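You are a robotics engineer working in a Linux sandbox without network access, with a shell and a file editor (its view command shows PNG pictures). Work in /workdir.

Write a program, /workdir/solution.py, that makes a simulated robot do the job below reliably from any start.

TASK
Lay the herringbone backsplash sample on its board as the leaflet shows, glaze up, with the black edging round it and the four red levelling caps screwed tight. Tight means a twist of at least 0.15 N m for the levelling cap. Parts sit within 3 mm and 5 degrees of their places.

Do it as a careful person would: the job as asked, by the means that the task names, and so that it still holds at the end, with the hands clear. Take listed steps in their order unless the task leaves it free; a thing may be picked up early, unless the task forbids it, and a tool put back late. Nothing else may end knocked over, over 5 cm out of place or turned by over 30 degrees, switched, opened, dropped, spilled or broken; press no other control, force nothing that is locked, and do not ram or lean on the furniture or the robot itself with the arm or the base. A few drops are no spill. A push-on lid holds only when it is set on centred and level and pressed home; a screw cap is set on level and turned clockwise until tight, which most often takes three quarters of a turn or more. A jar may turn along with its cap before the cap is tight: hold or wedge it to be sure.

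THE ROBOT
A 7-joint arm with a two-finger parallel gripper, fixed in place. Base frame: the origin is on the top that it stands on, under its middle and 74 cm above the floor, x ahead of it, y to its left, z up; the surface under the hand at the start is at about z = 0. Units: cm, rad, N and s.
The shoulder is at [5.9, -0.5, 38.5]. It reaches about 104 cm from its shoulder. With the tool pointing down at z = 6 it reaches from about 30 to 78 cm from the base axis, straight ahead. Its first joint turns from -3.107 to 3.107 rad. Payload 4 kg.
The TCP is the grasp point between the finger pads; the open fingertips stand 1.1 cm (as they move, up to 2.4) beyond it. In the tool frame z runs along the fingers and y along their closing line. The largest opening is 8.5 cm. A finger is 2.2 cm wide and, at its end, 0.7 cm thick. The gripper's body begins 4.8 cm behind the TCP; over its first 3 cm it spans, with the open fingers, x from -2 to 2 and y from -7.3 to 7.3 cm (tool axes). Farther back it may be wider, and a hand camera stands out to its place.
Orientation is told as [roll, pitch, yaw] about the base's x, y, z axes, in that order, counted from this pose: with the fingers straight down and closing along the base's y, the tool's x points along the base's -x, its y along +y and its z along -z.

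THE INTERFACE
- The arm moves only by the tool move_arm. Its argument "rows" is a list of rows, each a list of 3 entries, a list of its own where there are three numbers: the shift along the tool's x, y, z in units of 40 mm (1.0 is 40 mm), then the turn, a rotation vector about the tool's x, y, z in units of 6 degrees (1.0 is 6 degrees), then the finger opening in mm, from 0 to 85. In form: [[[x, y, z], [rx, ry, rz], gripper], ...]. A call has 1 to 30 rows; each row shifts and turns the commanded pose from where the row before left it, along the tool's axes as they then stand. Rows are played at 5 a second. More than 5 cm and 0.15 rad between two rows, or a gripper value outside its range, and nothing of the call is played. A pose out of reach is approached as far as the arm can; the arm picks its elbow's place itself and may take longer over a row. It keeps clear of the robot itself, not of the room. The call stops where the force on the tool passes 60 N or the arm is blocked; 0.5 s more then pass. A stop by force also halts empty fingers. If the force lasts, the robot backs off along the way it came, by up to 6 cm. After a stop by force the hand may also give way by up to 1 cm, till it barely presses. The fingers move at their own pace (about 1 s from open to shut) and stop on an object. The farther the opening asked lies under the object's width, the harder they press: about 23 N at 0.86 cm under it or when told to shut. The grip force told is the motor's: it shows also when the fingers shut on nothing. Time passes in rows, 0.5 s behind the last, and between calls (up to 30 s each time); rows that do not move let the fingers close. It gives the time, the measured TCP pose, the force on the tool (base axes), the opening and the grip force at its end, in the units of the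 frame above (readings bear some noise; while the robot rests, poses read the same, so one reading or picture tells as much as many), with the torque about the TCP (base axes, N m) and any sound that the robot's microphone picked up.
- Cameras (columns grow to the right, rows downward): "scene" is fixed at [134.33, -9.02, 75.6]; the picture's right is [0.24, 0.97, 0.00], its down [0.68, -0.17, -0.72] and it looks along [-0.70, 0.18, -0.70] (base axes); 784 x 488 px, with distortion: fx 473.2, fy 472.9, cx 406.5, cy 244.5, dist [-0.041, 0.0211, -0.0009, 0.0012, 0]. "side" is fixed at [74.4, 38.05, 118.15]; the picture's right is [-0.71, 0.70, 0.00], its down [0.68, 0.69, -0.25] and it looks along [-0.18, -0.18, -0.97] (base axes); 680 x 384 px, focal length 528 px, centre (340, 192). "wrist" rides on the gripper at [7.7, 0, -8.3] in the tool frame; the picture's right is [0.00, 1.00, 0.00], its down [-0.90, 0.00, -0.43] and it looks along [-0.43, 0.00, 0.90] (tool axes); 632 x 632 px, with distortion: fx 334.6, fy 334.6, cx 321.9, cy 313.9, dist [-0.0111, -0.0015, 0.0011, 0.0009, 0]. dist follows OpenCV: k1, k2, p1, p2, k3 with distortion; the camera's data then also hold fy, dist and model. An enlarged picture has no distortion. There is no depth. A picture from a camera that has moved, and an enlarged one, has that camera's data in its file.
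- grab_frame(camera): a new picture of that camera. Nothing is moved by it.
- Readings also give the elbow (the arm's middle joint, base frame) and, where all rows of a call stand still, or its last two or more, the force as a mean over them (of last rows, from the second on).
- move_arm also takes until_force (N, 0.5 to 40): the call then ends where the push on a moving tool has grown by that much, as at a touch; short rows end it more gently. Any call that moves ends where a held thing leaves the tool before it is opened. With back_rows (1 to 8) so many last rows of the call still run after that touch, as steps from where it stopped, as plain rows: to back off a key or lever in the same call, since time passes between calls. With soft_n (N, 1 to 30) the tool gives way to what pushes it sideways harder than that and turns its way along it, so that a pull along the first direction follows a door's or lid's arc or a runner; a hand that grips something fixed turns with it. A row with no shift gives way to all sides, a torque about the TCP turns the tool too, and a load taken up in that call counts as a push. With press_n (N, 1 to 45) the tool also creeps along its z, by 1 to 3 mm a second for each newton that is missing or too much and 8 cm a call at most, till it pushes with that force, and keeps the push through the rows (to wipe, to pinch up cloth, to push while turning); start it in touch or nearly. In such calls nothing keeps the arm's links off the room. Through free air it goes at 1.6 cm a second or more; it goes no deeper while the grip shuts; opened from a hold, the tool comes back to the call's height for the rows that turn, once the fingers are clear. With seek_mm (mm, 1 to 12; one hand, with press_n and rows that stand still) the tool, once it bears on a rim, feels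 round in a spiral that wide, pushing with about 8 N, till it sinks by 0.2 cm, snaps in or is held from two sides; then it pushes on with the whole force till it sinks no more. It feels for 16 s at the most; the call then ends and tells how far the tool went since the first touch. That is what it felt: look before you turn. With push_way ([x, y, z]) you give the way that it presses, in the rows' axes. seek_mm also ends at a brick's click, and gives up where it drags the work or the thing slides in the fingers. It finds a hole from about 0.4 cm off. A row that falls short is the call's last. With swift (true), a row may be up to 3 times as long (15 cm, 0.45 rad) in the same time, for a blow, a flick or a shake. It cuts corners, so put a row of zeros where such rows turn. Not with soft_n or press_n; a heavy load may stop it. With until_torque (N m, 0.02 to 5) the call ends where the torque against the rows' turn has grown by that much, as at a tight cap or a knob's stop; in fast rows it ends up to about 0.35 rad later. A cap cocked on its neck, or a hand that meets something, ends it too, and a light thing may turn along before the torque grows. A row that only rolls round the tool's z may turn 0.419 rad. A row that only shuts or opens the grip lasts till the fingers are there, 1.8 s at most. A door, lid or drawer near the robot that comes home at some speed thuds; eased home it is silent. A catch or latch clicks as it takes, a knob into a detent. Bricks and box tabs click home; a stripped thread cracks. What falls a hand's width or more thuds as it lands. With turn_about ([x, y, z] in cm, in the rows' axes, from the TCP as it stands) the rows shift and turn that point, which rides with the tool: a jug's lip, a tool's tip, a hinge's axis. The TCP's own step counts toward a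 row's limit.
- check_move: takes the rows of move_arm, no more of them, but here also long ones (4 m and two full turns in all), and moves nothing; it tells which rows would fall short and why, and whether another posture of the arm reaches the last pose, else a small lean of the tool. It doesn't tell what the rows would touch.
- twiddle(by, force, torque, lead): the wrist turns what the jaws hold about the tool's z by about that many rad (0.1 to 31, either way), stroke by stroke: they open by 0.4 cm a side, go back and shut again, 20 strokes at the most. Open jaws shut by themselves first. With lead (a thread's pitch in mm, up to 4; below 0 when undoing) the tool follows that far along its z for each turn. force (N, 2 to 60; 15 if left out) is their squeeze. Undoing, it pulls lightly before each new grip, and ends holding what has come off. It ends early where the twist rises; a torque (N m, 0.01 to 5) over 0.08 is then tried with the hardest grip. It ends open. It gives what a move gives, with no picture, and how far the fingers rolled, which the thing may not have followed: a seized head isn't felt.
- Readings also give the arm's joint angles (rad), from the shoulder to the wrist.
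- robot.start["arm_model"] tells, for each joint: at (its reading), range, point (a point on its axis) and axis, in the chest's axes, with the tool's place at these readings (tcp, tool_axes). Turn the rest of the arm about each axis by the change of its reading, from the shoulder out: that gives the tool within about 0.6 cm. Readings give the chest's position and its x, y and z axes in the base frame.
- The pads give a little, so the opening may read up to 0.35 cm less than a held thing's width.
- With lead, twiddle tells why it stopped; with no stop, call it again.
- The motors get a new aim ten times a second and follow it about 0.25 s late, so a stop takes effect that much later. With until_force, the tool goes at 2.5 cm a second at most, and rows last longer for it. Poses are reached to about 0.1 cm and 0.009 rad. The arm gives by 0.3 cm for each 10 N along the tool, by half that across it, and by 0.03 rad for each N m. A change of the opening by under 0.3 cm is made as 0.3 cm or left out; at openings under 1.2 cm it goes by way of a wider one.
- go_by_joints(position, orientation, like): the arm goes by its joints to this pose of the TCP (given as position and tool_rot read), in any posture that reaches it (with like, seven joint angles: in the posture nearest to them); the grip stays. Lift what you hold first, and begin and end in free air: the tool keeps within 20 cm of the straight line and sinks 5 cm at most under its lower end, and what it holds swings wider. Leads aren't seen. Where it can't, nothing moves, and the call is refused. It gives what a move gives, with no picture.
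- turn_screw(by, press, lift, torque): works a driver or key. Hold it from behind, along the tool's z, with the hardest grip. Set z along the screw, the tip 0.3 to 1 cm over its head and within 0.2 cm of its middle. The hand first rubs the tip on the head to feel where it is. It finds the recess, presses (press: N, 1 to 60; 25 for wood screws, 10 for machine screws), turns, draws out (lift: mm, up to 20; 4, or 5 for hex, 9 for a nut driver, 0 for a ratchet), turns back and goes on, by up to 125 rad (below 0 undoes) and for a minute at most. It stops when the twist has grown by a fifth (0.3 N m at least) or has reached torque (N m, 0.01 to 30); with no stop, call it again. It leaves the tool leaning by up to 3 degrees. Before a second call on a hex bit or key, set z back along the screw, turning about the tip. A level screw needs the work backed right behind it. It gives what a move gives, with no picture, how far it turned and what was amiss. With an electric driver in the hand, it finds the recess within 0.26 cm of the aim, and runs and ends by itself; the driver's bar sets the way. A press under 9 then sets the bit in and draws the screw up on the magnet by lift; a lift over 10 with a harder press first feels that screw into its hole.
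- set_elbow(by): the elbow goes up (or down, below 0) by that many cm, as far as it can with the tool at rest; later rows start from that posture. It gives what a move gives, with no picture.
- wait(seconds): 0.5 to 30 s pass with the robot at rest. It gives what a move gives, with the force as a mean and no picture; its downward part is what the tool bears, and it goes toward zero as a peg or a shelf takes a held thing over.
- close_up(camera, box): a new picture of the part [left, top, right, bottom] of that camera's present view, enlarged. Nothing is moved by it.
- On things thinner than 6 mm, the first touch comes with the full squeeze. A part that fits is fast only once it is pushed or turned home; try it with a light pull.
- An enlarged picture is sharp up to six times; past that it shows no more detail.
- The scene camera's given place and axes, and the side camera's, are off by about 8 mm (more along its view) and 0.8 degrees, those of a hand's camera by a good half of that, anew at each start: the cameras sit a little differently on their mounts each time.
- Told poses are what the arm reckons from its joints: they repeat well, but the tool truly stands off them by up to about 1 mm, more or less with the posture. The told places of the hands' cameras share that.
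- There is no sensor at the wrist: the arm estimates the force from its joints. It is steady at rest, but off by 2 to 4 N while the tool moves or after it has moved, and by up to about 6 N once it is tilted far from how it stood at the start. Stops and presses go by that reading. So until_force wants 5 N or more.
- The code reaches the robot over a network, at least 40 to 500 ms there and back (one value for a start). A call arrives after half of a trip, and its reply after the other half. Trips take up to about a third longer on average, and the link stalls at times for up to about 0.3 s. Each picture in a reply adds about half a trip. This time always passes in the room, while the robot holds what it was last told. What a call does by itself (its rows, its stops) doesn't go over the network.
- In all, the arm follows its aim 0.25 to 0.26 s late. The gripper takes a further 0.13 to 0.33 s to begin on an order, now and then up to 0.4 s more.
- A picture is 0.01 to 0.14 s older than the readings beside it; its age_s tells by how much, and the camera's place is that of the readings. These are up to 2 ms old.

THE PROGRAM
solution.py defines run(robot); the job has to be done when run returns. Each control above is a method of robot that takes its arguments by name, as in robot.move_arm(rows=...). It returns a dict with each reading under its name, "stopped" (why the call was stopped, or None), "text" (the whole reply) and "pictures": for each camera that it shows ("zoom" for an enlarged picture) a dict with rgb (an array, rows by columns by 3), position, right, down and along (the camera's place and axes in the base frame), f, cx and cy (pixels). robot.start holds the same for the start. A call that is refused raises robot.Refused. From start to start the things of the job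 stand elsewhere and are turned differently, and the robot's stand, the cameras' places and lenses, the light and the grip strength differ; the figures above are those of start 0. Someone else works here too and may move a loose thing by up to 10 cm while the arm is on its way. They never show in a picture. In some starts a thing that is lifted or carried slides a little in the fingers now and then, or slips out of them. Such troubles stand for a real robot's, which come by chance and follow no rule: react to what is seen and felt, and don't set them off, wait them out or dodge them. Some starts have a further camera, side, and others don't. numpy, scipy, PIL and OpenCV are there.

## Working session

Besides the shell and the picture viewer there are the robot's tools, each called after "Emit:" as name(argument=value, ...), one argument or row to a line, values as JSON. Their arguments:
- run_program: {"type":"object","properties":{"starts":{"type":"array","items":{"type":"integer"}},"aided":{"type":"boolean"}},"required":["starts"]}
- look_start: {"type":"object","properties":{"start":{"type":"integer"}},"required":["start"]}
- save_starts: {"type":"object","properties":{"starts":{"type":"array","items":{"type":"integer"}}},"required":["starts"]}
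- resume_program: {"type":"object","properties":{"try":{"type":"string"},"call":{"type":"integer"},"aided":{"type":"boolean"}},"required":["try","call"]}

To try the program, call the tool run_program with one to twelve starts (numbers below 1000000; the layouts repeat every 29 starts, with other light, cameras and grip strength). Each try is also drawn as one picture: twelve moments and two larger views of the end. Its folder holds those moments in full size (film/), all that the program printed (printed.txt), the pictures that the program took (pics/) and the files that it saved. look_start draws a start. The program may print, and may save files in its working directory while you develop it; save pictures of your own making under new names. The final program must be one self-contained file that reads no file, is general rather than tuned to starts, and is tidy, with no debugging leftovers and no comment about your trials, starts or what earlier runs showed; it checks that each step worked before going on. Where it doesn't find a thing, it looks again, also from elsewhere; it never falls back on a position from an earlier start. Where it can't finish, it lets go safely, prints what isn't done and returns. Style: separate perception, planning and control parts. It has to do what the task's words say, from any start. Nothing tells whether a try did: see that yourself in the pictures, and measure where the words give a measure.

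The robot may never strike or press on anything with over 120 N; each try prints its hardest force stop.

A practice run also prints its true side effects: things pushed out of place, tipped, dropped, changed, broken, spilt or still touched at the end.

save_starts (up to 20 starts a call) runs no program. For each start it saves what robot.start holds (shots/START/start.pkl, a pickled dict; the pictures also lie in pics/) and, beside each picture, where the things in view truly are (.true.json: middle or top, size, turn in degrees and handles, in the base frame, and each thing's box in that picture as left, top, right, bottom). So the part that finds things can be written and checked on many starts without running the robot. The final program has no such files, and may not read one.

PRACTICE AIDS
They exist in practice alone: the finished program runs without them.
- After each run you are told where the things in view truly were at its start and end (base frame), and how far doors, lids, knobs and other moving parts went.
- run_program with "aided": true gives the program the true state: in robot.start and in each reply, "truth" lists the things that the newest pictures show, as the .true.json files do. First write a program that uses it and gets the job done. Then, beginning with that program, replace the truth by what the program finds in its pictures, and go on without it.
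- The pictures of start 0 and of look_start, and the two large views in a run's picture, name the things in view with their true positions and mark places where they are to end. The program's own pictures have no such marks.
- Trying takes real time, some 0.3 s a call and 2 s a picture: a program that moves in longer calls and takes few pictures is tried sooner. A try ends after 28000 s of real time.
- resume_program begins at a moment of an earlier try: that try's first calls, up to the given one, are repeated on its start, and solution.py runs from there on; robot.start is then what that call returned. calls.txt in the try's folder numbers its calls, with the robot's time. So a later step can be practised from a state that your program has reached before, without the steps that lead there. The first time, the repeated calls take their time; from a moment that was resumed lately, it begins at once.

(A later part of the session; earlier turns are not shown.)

```bash
cd /workdir; ls; wc -l src/*; grep -n "is_known" -n src/*.py
```

```text
dev
final_036.py
final_059.py
pics
runs
shots
solution.py
src
src_019
src_034
src_036
src_054
src_057
src_059
start0
   256 src/a_kit.py
   822 src/b_perception.py
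   631 src/c_planning.py
   210 src/d_control.py
   502 src/e_job.py
  2421 total
src/b_perception.py:481:    def is_known(view, frame):
src/b_perception.py:491:            if part.kind.length != kind.length or is_known(view, frame):
src/b_perception.py:497:            if heights(kind, frame).min() < -0.6 or is_known(view, frame):
```

```bash
cd /workdir; cat src/e_job.py
```

```text
# ======================================================================================================
# The job
# ======================================================================================================

SURVEY_HEIGHT = 42.0
SURVEY = ((-65, 38, 0.2), (-40, 50, 0.5), (-20, 38, 0.2), (0, 50, 0.5), (15, 38, 0.2), (35, 50, 0.5),
          (50, 38, 0.2), (65, 50, 0.5), (75, 38, 0.2))  # azimuth in degrees, radius, pitch
OVERVIEW_DISTANCE = 30.0
CALIBRATION_VIEWS = ((19, -1.3, 0), (22, 0, -10), (22, 0, 10), (24, 1.3, 0))  # distance, turn, place along the board
ATTEMPTS = 24  # for one place; a look and a move count one each
NUDGES = 6  # rounds for one edging
# How far below and above its height the top of a seated part may be felt. An edging on its side is 0.1 lower.
SEATED = {"tile": (-0.3, 0.18), "edging": (-0.09, 0.08), "cap": (-0.3, 0.18)}


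class Job:
    """Does the leaflet's steps: for each part it looks, plans, acts and checks."""

    def __init__(self, robot):
        self.arm, self.linkage = Arm(robot), Linkage(robot.start)
        self.scene = self.planner = None
        self.sweep_shifts = itertools.cycle((0, 8, 16))  # degrees, so that each sweep looks from elsewhere
        self.load = None  # the kind of the part in the hand, and its frame in the tool's
        self.rim_error = None  # from the board's frame to the one that its rim gives in the overview
        self.touch_errors = [0.0]  # how much too high the arm reckoned the top of each seated tile

    # ---------------------------------------------------------------------------------- getting about

    def lift(self):
        """Goes straight up till the fingers, and what they hold, are above all parts."""
        arm = self.arm
        lowest = min(lowest_finger(arm.aim, 0), lowest_finger(arm.aim, arm.width))
        if self.load:
            kind, frame = self.load
            lowest = heights(kind, arm.aim * frame).min()
        missing = self.scene.travel_height() - lowest
        if missing > 0.3:
            arm.move(raised(arm.aim, missing), stride=1.2)

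    def travel(self, goal, opening=None):
        self.lift()
        if opening is not None:
            self.arm.set_fingers(opening)
        way = self.planner.route(self.arm.aim, goal, self.arm.width, self.load)
        if way is None:
            raise Hindered("no free way was found")
        self.arm.move(*way, stride=3.0 if self.load else 4.5)

    def high_pose(self, azimuth, radius, pitch):
        """A pose above all things, with the hand leaning outward."""
        point = self.linkage.shoulder * [1, 1, 0] + radius * direction(azimuth) + SURVEY_HEIGHT * UP
        return hand_pose(point, azimuth, pitch)

    def straighten(self):
        """Goes up, and there takes the usual posture by the joints."""
        x, y, _, heading, pitch, _ = coordinates(self.arm.aim)
        azimuth = np.arctan2(y, x)
        pose = self.high_pose(np.clip(azimuth, -1.2, 1.2), 50, 0.5)
        with suppress(Hindered):
            self.travel(hand_pose(pose.origin, heading - azimuth + np.clip(azimuth, -1.2, 1.2), min(pitch, 0.5)))
        if self.arm.aim.origin[2] < SURVEY_HEIGHT - 8:
            self.arm.move(raised(self.arm.aim, SURVEY_HEIGHT - 8 - self.arm.aim.origin[2]))
        self.arm.swing(pose, self.linkage.posture(pose))

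    def look(self):
        return self.arm.look().without(stand_corners(self.scene.leaflet))

    def look_at(self, point, distance, near):
        pose = self.planner.viewpoint(point, distance, near, self.arm.mount)
        if pose is None:
            raise Hindered("no viewpoint was found")
        if self.arm.is_contorted and not self.load:
            self.straighten()
        self.travel(pose)
        self.arm.raise_elbow()
        if self.load:
            return self.without_load(self.look())
        self.arm.set_fingers(WIDEST)
        return self.look()

    def look_at_part(self, part, near, stretch=1.0):
        return self.look_at(part.frame(UP * part.kind.height), stretch * max(20, 1.2 * part.kind.length), near)

    def look_at_board(self, distance=OVERVIEW_DISTANCE, turn=0.0, along=0.0):
        middle = self.scene.board([*RIM_MIDDLE, 0])
        near = hand_pose(middle, np.arctan2(middle[1], middle[0]) + turn)
        return self.look_at(middle + along * self.scene.board.axes[:, 0], distance, near)

    def without_load(self, view):
        kind, frame = self.load
        return view.without((view.tool * frame)(part_corners(kind, 0.5)))

    # ---------------------------------------------------------------------------------- finding things

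    def sweep(self, shift):
        """Wrist views from high up, near and far in turn, all round the arm's front."""
        arm, views = self.arm, []
        poses = [self.high_pose(np.radians(degrees - shift), radius, pitch) for degrees, radius, pitch in SURVEY]
        if self.scene is None:
            arm.move(raised(arm.aim, SURVEY_HEIGHT - arm.aim.origin[2]))
        for pose in poses[::-1] if arm.aim.origin[1] > 0 else poses:
            try:
                if self.scene:
                    self.travel(pose)
                    arm.set_fingers(WIDEST)
                else:
                    arm.swing(pose, self.linkage.posture(pose))
            except Hindered:
                continue
            views.append(arm.look())
        return views

    def survey(self):
        """Finds the board and the leaflet, calibrates the wrist camera on the board, and finds the parts."""
        views = []
        for _ in range(3):
            views += self.sweep(next(self.sweep_shifts))
            room = self.arm.look_from_room()
            board = find_board(views) or find_board([room])
            leaflet = board and find_leaflet([*views, room], board)
            if leaflet:
                break
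        else:
            raise Hindered("the board and its leaflet were not found")
        self.scene = Scene(board, leaflet)
        self.planner = Planner(self.linkage, self.scene)
        self.calibrate(views)
        self.scene.leaflet = find_leaflet(views, self.scene.board) or leaflet
        self.take_stock(views)

    def calibrate(self, far_views):
        """The far views help the first try alone, since the board may have been shifted after them."""
        arm, scene = self.arm, self.scene
        for more, earlier in ((0, far_views), (3, []), (6, [])):
            views = [self.look_at_board(distance + more, turn, along) for distance, turn, along in CALIBRATION_VIEWS]
            overview = self.look_at_board()
            scene.board = find_board([overview]) or scene.board
            error, board, agreeing = calibrate([*views, overview, *earlier], scene.board)
            for view in (overview, *far_views):
                view.camera = view.told.nudged(error)
            if agreeing >= 60 and board_is_at(overview, board):
                arm.camera_error, scene.board = error, board
                self.rim_error = board.inverse() * fit_board(overview, board, 0.2).frame
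                return
        raise Hindered("the spacers on the board could not be made out")

    def take_stock(self, views):
        scene = self.scene
        views = [view.without(stand_corners(scene.leaflet)) for view in views]
        strays = [replace(part, failures=0) for part in scene.loose if part.astray]
        found = [part for part in find_parts(views, scene.board)
                 if not any(stray.kind is part.kind and overlaps(stray, part) for stray in strays)]
        found = strays + sorted(found, key=lambda part: -part.score)
        scene.loose = [part for index, part in enumerate(found)
                       if sum(other.kind is part.kind for other in found[:index]) < scene.wanted(part.kind)
                       or part.score > 1.7]
        scene.table = Table(views, scene.board, scene.leaflet, scene.loose)

    def search(self, kind, *spots):
        """Looks over the whole table anew; if a part still lacks, it may lie at one of the spots or on the board."""
        scene = self.scene
        self.take_stock(self.sweep(next(self.sweep_shifts)))
        for spot in (*spots, *scene.board([(-8, 1, BED), (8, 1, BED)])):
            if scene.lacks(kind):
                scene.loose.append(Part(kind, Frame.level(*spot), astray=True))
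                self.trace(scene.loose[-1], self.arm.aim)

    def follow_board(self):
        """Measures the board anew, as it may have been shifted. Gives the view of it."""
        scene = self.scene
        for stretch in (1.0, 1.6, 1.0, 2.0, 1.0):
            view = self.look_at_board(stretch * OVERVIEW_DISTANCE)
            fit = fit_board(view, scene.board, 0.5)
            if fit.support > 0.7 and stretch == 1:
                scene.move_board(fit_board(view, fit.frame, 0.2).frame * self.rim_error.inverse())
                return view
            scene.move_board(find_board([view], scene.board) or scene.board)
        raise Hindered("the board was lost from sight")

    def measure(self, part, near):
        """Measures a loose part from close by, and its neighbours. Tells whether it was found."""
        part.score, (_, _, _, heading, pitch, _) = 0.0, coordinates(near)
        for stretch, turn in ((1.0, 0), (1.2, 1.0), (1.8, -0.5)):
            self.update(self.look_at_part(part, hand_pose(near.origin, heading + turn, pitch), stretch))
            if part.score or part not in self.scene.loose:
                return part in self.scene.loose
        self.scene.loose.remove(part)
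        return False

    def update(self, view):
        """Brings the parts on the table in line with a view."""
        scene = self.scene
        for part in [part for part in scene.loose if not part.astray]:
            fit = fit_resting(view, part.kind, part.frame, 1.0)
            fit = fit_resting(view, part.kind, fit.frame, 0.2)
            if (fit.sighted > 0.75 and fit.support > 0.55
                    and (part.kind.shape != "edging" or is_edging(view, part.kind, fit.frame))):
                part.frame, part.score = fit.frame, fit.support
                if part.kind.colour == "white" and tile_colour(view, part.kind, part.frame) == "green":
                    part.kind = GREEN if part.kind is WHITE else GREEN_HALF
            elif fit.sighted > 0.9:
                part.score = 0.0
        shapes = {place.kind.shape for place in PLACES if scene.lacks(place.kind)}
        for part in find_parts([view], scene.board, sorted(shapes)):
            there = [known for known in scene.loose if overlaps(part, known)]
            if not any(known.score for known in there):
                scene.loose = [known for known in scene.loose if known not in there] + [part]

    def trace(self, part, near):
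        """Looks from two sides for a part that has gone astray. Tells whether it was found."""
        scene, heading = self.scene, coordinates(near)[3]
        known = [other for other in (*scene.loose, *scene.laid.values()) if other is not part]
        for stretch, turns in ((1.2, (0, 1.2)), (1.6, (-1.2, 0.6))):
            views = [self.look_at_part(part, hand_pose(near.origin, heading + turn), stretch) for turn in turns]
            frame = find_stray(views, part.kind, part.frame.origin, known, scene.board)
            if frame:
                part.frame = settled(part.kind, frame)
                slot = scene.slot_under(part)
                if slot:
                    part.frame = place_frame(scene.board, slot)
                on_table = part.frame.origin[2] == 0
                if part.kind.shape == "edging":
                    part.roll = self.measure_roll(part) if on_table else None
                if on_table and not part.is_toppled:
                    part.astray = False
                    self.update(views[-1])
                return part in scene.loose
        scene.loose.remove(part)
        return False

    def measure_roll(self, edging):
        """Looks along an edging at each of its ends."""
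        views, half = [], edging.kind.length / 2
        for sign, turn in ((-1, 0), (1, np.pi)):
            inward = edging.frame([sign * (half - 9), 0, 0])
            self.look_at(inward, 19, hand_pose(inward, edging.frame.angle + turn))
            views.append(self.arm.look_closely(edging.frame([sign * half, 0, 1])))
        return edging_roll(views, edging)

    # ------------------------------------------------------------------------------------ moving parts

    def slide(self, move):
        """Drags a tile over the table with the fingertips on its glaze."""
        arm, first = self.arm, move.track[0]
        self.travel(raised(first, self.scene.travel_height() - move.part.kind.height), move.opening)
        if not arm.feel(raised(first, -1.5)) or abs(arm.pose.origin[2] - first.origin[2]) > 0.6:
            raise Hindered("the fingers did not come down on the tile")
        sag = arm.aim.origin[2] - first.origin[2]
        move.part.frame = move.goal
        arm.drag(*(raised(pose, sag) for pose in move.track[1:]))

    def pick(self, move):
        arm, part, pose = self.arm, move.part, move.first_pose
        self.travel(self.scene.above(pose, part), move.opening)
        arm.feel(raised(pose, -0.4 if self.scene.slot_under(part) else 0))  # in a slot, as deep as the rim allows
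        if arm.pose.origin[2] > pose.origin[2] + 0.2:
            raise Hindered("the fingers met something beside the part")
        along, _, deeper = pose.local(arm.aim.origin)
        if self.scene.is_on_stud(part):
            arm.unscrew(part)
        else:
            arm.grip(part)
        rolled = feels_rolled(part, move.hold, arm.width)
        if rolled or not arm.holds(part):
            part.astray |= rolled
            arm.set_fingers(move.opening)
            raise Hindered("the part did not lie between the fingers as it should")
        self.scene.loose.remove(part)
        self.load = part.kind, squared(move.hold).nudged([along, 0, deeper, 0, 0, 0]).inverse()

    def carry(self, move):
        """Takes a part to its goal. If that fails, the part is put back, or noted where it fell."""
        self.pick(move)
        try:
            self.hover(move)
            self.set_down(move)
        except TROUBLES:
            self.put_back(move.part)
            raise
        part = Part(move.part.kind, move.goal, astray=move.part.astray and not move.place)
        if move.place:
            self.check(part, move.place)
        else:
            self.scene.loose.append(part)

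    def over_goal(self, move, underside):
        """The tool's pose with the held part's underside that high over its goal, and a little off the studs."""
        pose = move.goal * self.load[1].inverse()
        dodge = self.scene.board.axes @ away_from_studs(move.place) if move.place else np.zeros(3)
        rise = underside - heights(move.part.kind, move.goal).min()
        return Frame(pose.axes, pose.origin + 0.3 * dodge + rise * UP)

    def hover(self, move):
        """Brings the part over its goal, and sees how it lies in the hand and whether the board is still there."""
        scene, kind = self.scene, move.part.kind
        for looked_for_board in (False, True):
            self.travel(self.over_goal(move, scene.travel_height()))
            if not self.arm.holds(move.part):
                raise Hindered("the part slipped out")
            if not move.place:
                return
            view = self.look()
            if kind.shape != "edging":
                self.load = kind, view.tool.inverse() * fit_held(view, kind, view.tool * self.load[1])
            if looked_for_board or board_is_at(self.without_load(view), scene.board):
                return
            goal_on_board = scene.board.inverse() * move.goal
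            self.follow_board()
            move.goal = scene.board * goal_on_board

    def set_down(self, move):
        arm, kind = self.arm, move.part.kind
        pose = release_pose(move, self.load[1].inverse())
        arm.move(self.over_goal(move, self.scene.travel_height() - 0.3))
        if not move.place:
            arm.feel(raised(pose, 0.5), raised(pose, -0.25 if is_askew(move.hold) else 0.05), stride=0.35)
        elif kind is CAP:
            arm.feel(pose, stride=0.25)
            if arm.holds(move.part) and arm.pose.origin[2] > pose.origin[2] + 1.1:
                arm.seek()
        else:
            touched = arm.feel(self.over_goal(move, 3.5), raised(pose, 0.6), pose, stride=0.35)
            if kind.shape == "edging" and not touched:
                arm.settle(pose, self.load[1](np.outer((-0.5, 0.5), (kind.length, 0, 0))))
        if not arm.holds(move.part):
            raise Hindered("the part slipped out")
        if arm.pose.origin[2] > pose.origin[2] + (1.1 if kind is CAP else 0.7):
            raise Hindered("the part met something above its goal")
        self.load = None
        if move.place and kind is CAP:
            if not arm.screw_tight():
                raise Hindered("the cap did not come tight")
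        elif is_askew(move.hold):  # the lower finger draws back from under the edging's raised side
            arm.set_fingers(arm.width + 0.5)
            arm.move(Frame.level(*arm.aim.axes[:2, 2] * -2.5, 0.3) * arm.aim, stride=0.4)
        else:
            if move.place and kind.shape == "edging":  # the fingers keep it from rolling over as it drops
                arm.set_fingers(kind.width + 0.32)
            arm.set_fingers(move.part.grip_width + (1.4 if kind is CAP else 0.8))

    def put_back(self, part):
        """Sets a held part down where it came from, or else right here; it has to be looked for afterward."""
        arm = self.arm
        frame = self.load[1] if self.load else part.frame
        if self.load and arm.holds(part):
            pose = part.frame * frame.inverse()
            with suppress(Hindered):
                self.travel(self.scene.above(pose, part))
            arm.feel(raised(arm.aim, pose.origin[2] - arm.aim.origin[2]))
        x, y, _ = (arm.pose * frame).origin if self.load else arm.pose.origin
        self.load = None
        self.scene.loose.append(Part(part.kind, Frame.level(x, y, BED), astray=True))
        arm.set_fingers(max(arm.width, part.grip_width) + 0.8)

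    # ---------------------------------------------------------------------------------------- checking

    def touch(self, part, place, along=0.0):
        """Sets the fingertips on a part. Gives how far its top stands above where it should be."""
        arm, opening = self.arm, 2.4 if part.kind.shape == "tile" else 0.0
        top = place_frame(self.scene.board, place).origin[2] + part.kind.height
        point = part.frame([along * part.kind.length, 0, 0]) * [1, 1, 0] + top * UP
        pose = self.planner.touching(point, part.frame.angle, opening, arm.aim)
        if pose is None:
            raise Hindered("the part could not be touched")
        for _ in range(2):  # the force reading is rough, so a touch that comes early is tried again
            self.travel(raised(pose, max(self.scene.travel_height(), top + 1.5) - top))
            arm.set_fingers(opening)
            arm.feel(raised(pose, 1.0), raised(pose, -0.7), stride=0.3)
            rise = arm.pose.origin[2] - pose.origin[2] - np.median(self.touch_errors)
            if rise < SEATED[part.kind.shape][1]:
                break
        return rise

    def check(self, part, place):
        """Feels whether a part sits in its place. An edging that rests on the rim or tilts is nudged into its slot."""
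        scene, shape, high = self.scene, part.kind.shape, None
        (lowest, highest), spots = SEATED[shape], (-0.33, 0.33) if shape == "edging" else (0.0,)
        scene.laid[place] = part
        try:
            for nudges_left in range(NUDGES, -1, -1):
                rises = [self.touch(part, place, along) for along in spots]
                if lowest < np.mean(rises) and max(rises) < highest:
                    if shape == "tile":
                        self.touch_errors.append(rises[0] + np.median(self.touch_errors))
                    return
                if shape != "edging" or np.mean(rises) <= lowest or max(rises) > 1.8 or not nudges_left:
                    raise Hindered("the part does not sit in its place")
                high = spots[np.argmax([rise - 0.1 * (spot == high) for spot, rise in zip(spots, rises)])]
                steps = edging_nudges(-np.sign(high) * part.frame.axes[:, 0], towards(scene.board, part.frame))
                self.nudge(part, place, steps, high)
        except Hindered:
            scene.loose.append(replace(scene.laid.pop(place), astray=True, failures=min(part.failures + 1, 3)))
            raise

    def nudge(self, part, place, steps, along=0.0):
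        """Presses on a part and drags it step by step till it sinks into its place."""
        arm, rise = self.arm, self.touch(part, place, along)
        seated = arm.pose.origin[2] - rise + SEATED[part.kind.shape][1]
        for step in steps:
            if arm.pose.origin[2] < seated:
                break
            arm.drag(step * arm.aim)
        self.follow_board()

    def inspect(self):
        """Looks over the laid parts; one that is in doubt is looked at closely, and taken up again if it is amiss."""
        scene, view = self.scene, self.follow_board()
        clamped = any(place.kind is CAP for place in scene.laid)
        for place, part in list(scene.laid.items()):
            if clamped and part.kind.shape == "tile":
                continue
            if not is_in_place(view, part) and not is_in_place(self.look_at_part(part, self.arm.aim), part):
                with suppress(Hindered):
                    self.check(part, place)

    # --------------------------------------------------------------------------------------- the steps

    def act(self, move):
        if move.track:
            self.slide(move)
        elif move.hold is None:
            if move.nudges:
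                self.nudge(move.part, move.place, move.nudges)
            self.scene.loose.remove(move.part)
            frame = place_frame(self.scene.board, move.place)
            self.check(Part(move.part.kind, frame, failures=move.part.failures), move.place)
        else:
            self.carry(move)

    def attempt(self, move):
        """Acts, and keeps count of failures: a part that resists twice may not lie as it seems to."""
        try:
            self.act(move)
            move.part.failures = 0
        except Hindered:
            move.part.failures += 1
            move.part.astray |= move.part.failures > 1
            raise

    def lay(self, place):
        """Brings a part to the place. Each part is measured right before it is moved."""
        scene, measured, trouble = self.scene, [], "too many attempts were needed"
        for _ in range(ATTEMPTS):
            try:
                stray = next((part for part in scene.loose if part.astray and part not in measured), None)
                move = None if stray else self.planner.next_move(place)
                if stray:
                    if self.trace(stray, self.arm.aim):
                        measured.append(stray)
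                    else:
                        self.search(stray.kind, stray.frame.origin)
                elif move is None:
                    measured, trouble = [], "no part was found that could be brought there"
                    self.search(place.kind)
                elif move.part not in measured:
                    measured += [move.part] * self.measure(move.part, move.first_pose)
                else:
                    measured = []
                    self.attempt(move)
            except TROUBLES as hindrance:
                trouble = str(hindrance)
            if place in scene.laid:
                return
        raise Hindered(f"{place}: {trouble}")

    def work(self):
        """Lays the parts step by step, and looks the board over after each step and after each cap."""
        stages = [*LEAFLET_STEPS[:-1], *((place,) for place in LEAFLET_STEPS[-1])]
        for count in range(1, len(stages) + 1):
            due = list(itertools.chain(*stages[:count]))
            for _ in range(3):
                for place in due:
                    if place not in self.scene.laid:
                        self.lay(place)
                self.inspect()
                if all(place in self.scene.laid for place in due):
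                    break
            else:
                raise Hindered("the parts did not stay in their places")

    def withdraw(self):
        """Takes the open hand up and away from the work."""
        if self.scene:
            with suppress(*TROUBLES):
                self.arm.set_fingers(self.arm.width + 0.8)
                self.lift()
                self.look_at_board()

    def undone(self):
        return [place for place in PLACES if self.scene is None or place not in self.scene.laid]


def run(robot):
    job = Job(robot)
    try:
        job.survey()
        job.work()
    except TROUBLES as trouble:
        print(f"Stopped: {trouble}")
    job.withdraw()
    for place in job.undone():
        print(f"Not done: {place}")
```

```bash
cd /workdir; sed -n 400,560p src/b_perception.py
```

```text
            found += plan.peaks(np.minimum(weakest, ends) * (0.5 + plan.mean(turned, kind.length, 1.4) / 2),
                                0.45, angle)
    parts = []
    for kind, found in candidates.items():
        for _, frame in best_apart(found, kind.length, 3.6)[:8]:
            fit = fit_part(view, kind, frame, (1.6, 0.9, 0, 0, 0, 0.04))
            if fit.support > 0.55 and fit.sighted > 0.7 and is_edging(view, kind, fit.frame, astray=bool(region)):
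                parts.append(Part(kind, fit.frame, fit.support))
    return parts


def find_caps(view, **region):
    """Caps, found as red patches of the right size; the score tells how well they match an upright one."""
    plan = Plan(view, 1.3, 4, **region)
    red = is_red(plan.shades) & plan.seen
    count, _, stats, middles = cv2.connectedComponentsWithStats(red.astype(np.uint8))
    parts = []
    for (_, _, width, height, area), middle in zip(stats[1:count], middles[1:count]):
        if 5.5 < area / plan.scale ** 2 < 26 and max(width, height) < 8 * plan.scale:
            fit = fit_resting(view, CAP, Frame.level(*plan.point(*middle)[:2]), 0.9)
            fit = fit_resting(view, CAP, fit.frame, 0.2)
            if fit.sighted > 0.7 and fit.support > 0.2:
                parts.append(Part(CAP, fit.frame, fit.support))
    return parts


FINDERS = {"tile": find_tiles, "edging": find_edgings, "cap": find_caps}


def overlaps(one, other):
    margin = 0.8 if one.kind.shape == other.kind.shape == "edging" else 0.0
    return min(part_distance(one, other.frame.origin), part_distance(other, one.frame.origin)) < margin


def find_parts(views, board, shapes=FINDERS):
    """The parts that lie on the table round the board."""
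    sightings = [part for shape in shapes for view in views for part in FINDERS[shape](view)]
    return merge_sightings([part for part in sightings if 0.5 < board_distance(board, part.frame.origin) < 65])


def merge_sightings(sightings):
    """One part for each group of sightings at the same spot; those seen often and well score highest."""
    groups = []
    for part in sorted(sightings, key=lambda p: -p.score - 0.01 * p.kind.length):
        group = next((g for g in groups if g[0].kind.shape == part.kind.shape and overlaps(g[0], part)), None)
        if group is None:
            groups.append([part])
        else:
            group.append(part)
    parts = []
    for group in groups:
        sizes = [[p for p in group if p.kind.length == length] for length in {p.kind.length for p in group}]
        alike = max(sizes, key=lambda same: sum(p.score for p in same) * same[0].kind.length)
        kind = next((p.kind for p in alike if p.kind.colour == "green"), alike[0].kind)
        parts.append(Part(kind, alike[0].frame, sum(p.score for p in alike)))
    return parts


def fit_in_space(views, kind, frame):
    """Fits all six freedoms of a tile or an edging in each view, then finds the pose that suits them all."""
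    tilt, corners, drawn = min(0.15, 1.5 / kind.length), part_corners(kind)[1::2], []
    roll = 0.15 if kind.shape == "tile" else 0.0
    for view in views:
        frame = fit_part(view, kind, frame, (0.4, 0.4, 0.8, roll, tilt, 0.03), (0, 1, 2)).frame
        drawn.append(view.project(frame(corners))[0])

    def misses(change):
        pixels = [view.project(frame.nudged(change)(corners))[0] for view in views]
        return np.append(np.subtract(pixels, drawn), change[3] / (roll + 1e-3))

    return frame.nudged(least_squares(misses, np.zeros(6), loss="soft_l1").x)


def find_stray(views, kind, near, known, board):
    """The frame of a part that may lean or lie on other things, within some 12 cm of a point; or None.

    The finder is run on planes at several heights and leans, and what it finds is tried in all views.
    """
    if kind is CAP:
        return find_stray_cap(views, near, known, board)

    def is_known(view, frame):
        return any(looks_same(view, Part(kind, frame), other) for other in known)

    leans = [np.zeros(3)] + [0.22 * direction(way) for way in np.arange(6) * np.pi / 3 if kind.shape == "tile"]
    best, least = None, 0.5
    for view, height, lean in itertools.product(views, (0.0, 1.1, 2.3), leans):
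        plane, seen_from_plane = Frame.level(*near[:2], height).nudged([0, 0, 0, *lean]), copy.copy(view)
        seen_from_plane.camera = plane.inverse() * view.camera
        for part in FINDERS[kind.shape](seen_from_plane, centre=(0, 0), radius=13 + kind.length / 2):
            frame = plane * part.frame
            if part.kind.length != kind.length or is_known(view, frame):
                continue
            if is_propped(kind, frame, known, board):
                frame = fit_in_space([view, *views], kind, frame)
            elif height or lean.any():
                continue
            if heights(kind, frame).min() < -0.6 or is_known(view, frame):
                continue
            colours = [tile_colour(other, kind, frame) for other in views]
            if kind.shape == "tile" and ("green" in colours) != (kind.colour == "green"):
                continue
            score = np.mean([fit_resting(other, kind, frame, 0.1).support for other in views])
            score -= 0.01 * np.linalg.norm((frame.origin - near)[:2])
            if score > least:
                best, least = frame, score
    return best


def is_propped(kind, frame, known, board):
    """Whether a part reaches over the board or over a known part, so that it need not lie flat on the table."""
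    shares = np.linspace(-0.5, 0.5, 15)
    under = frame(box_corners(shares * kind.length, shares * kind.width, (0,)))
    gap = np.min([board_distance(board, under)] + [part_distance(part, under) for part in known])
    return gap < (-0.2 if kind.shape == "edging" else 0.3)


def looks_same(view, one, other):
    """Whether a part would be covered, in a view, by another of its size or by a longer edging."""
    spare = (other.kind.length - one.kind.length) / 2
    if spare < 0 or (spare and not one.kind.shape == other.kind.shape == "edging"):
        return False
    along = np.clip(other.frame.local(one.frame.origin)[0], -spare, spare)
    pixels, depths = view.project([one.frame(UP * one.kind.height), other.frame([along, 0, other.kind.height])])
    shift = np.linalg.norm(pixels[0] - pixels[1]) * depths[0] / view.focal[0]
    return shift < 0.8 and np.abs(wrap(one.frame.angle - other.frame.angle + one.kind.turns)).min() < 0.1


def settled(kind, frame):
    """A stray's frame without the lean and the height above the table that are too small to be real."""
    if frame.lean > (0.2 if kind is CAP else 0.35 / kind.length):
        return frame
    x, y, z = frame(UP * kind.height / 2) - UP * kind.height / 2
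    return Frame.level(x, y, z if z > 0.5 else 0.0, frame.angle)


def find_stray_cap(views, near, known, board):
    """A cap in any attitude, by matching its silhouette with the red in the views. Its frame's y is level."""
    solids, patches = cap_solids(), []
    for view in views:
        view = view.without(*(part.frame(solid * 1.1) for part in known if part.kind is CAP for solid in solids))
        count, labels, stats, middles = cv2.connectedComponentsWithStats(
            (is_red(shades(view.rgb)) & (view.open > 0)).astype(np.uint8))
        pixel, depth = view.project(near)
        scale = view.focal[0] / depth
        gaps = [np.linalg.norm(middles[i] - pixel) / scale if i and 3 < stats[i, cv2.CC_STAT_AREA] / scale ** 2 < 22
                else np.inf for i in range(count)]
        if min(gaps) > 16:
            return None
        middle = middles[np.argmin(gaps)]
        corner = np.maximum(middle - 4 * scale, 0).astype(int)
        crop = np.s_[corner[1]:corner[1] + int(8 * scale), corner[0]:corner[0] + int(8 * scale)]
        patches.append((view, middle, corner, labels[crop] == np.argmin(gaps), view.open[crop] > 0))

    def frame_of(values):
        x, y, z, way, lean = values
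        return Frame.level(x, y, z, way).nudged([0, 0, 0, 0, lean, 0]).nudged([0, 0, -1.3, 0, 0, 0])

    def mismatch(values):
        placed = [frame_of(values)(solid) for solid in solids]
        lowest = np.vstack(placed)[:, 2].min()
```

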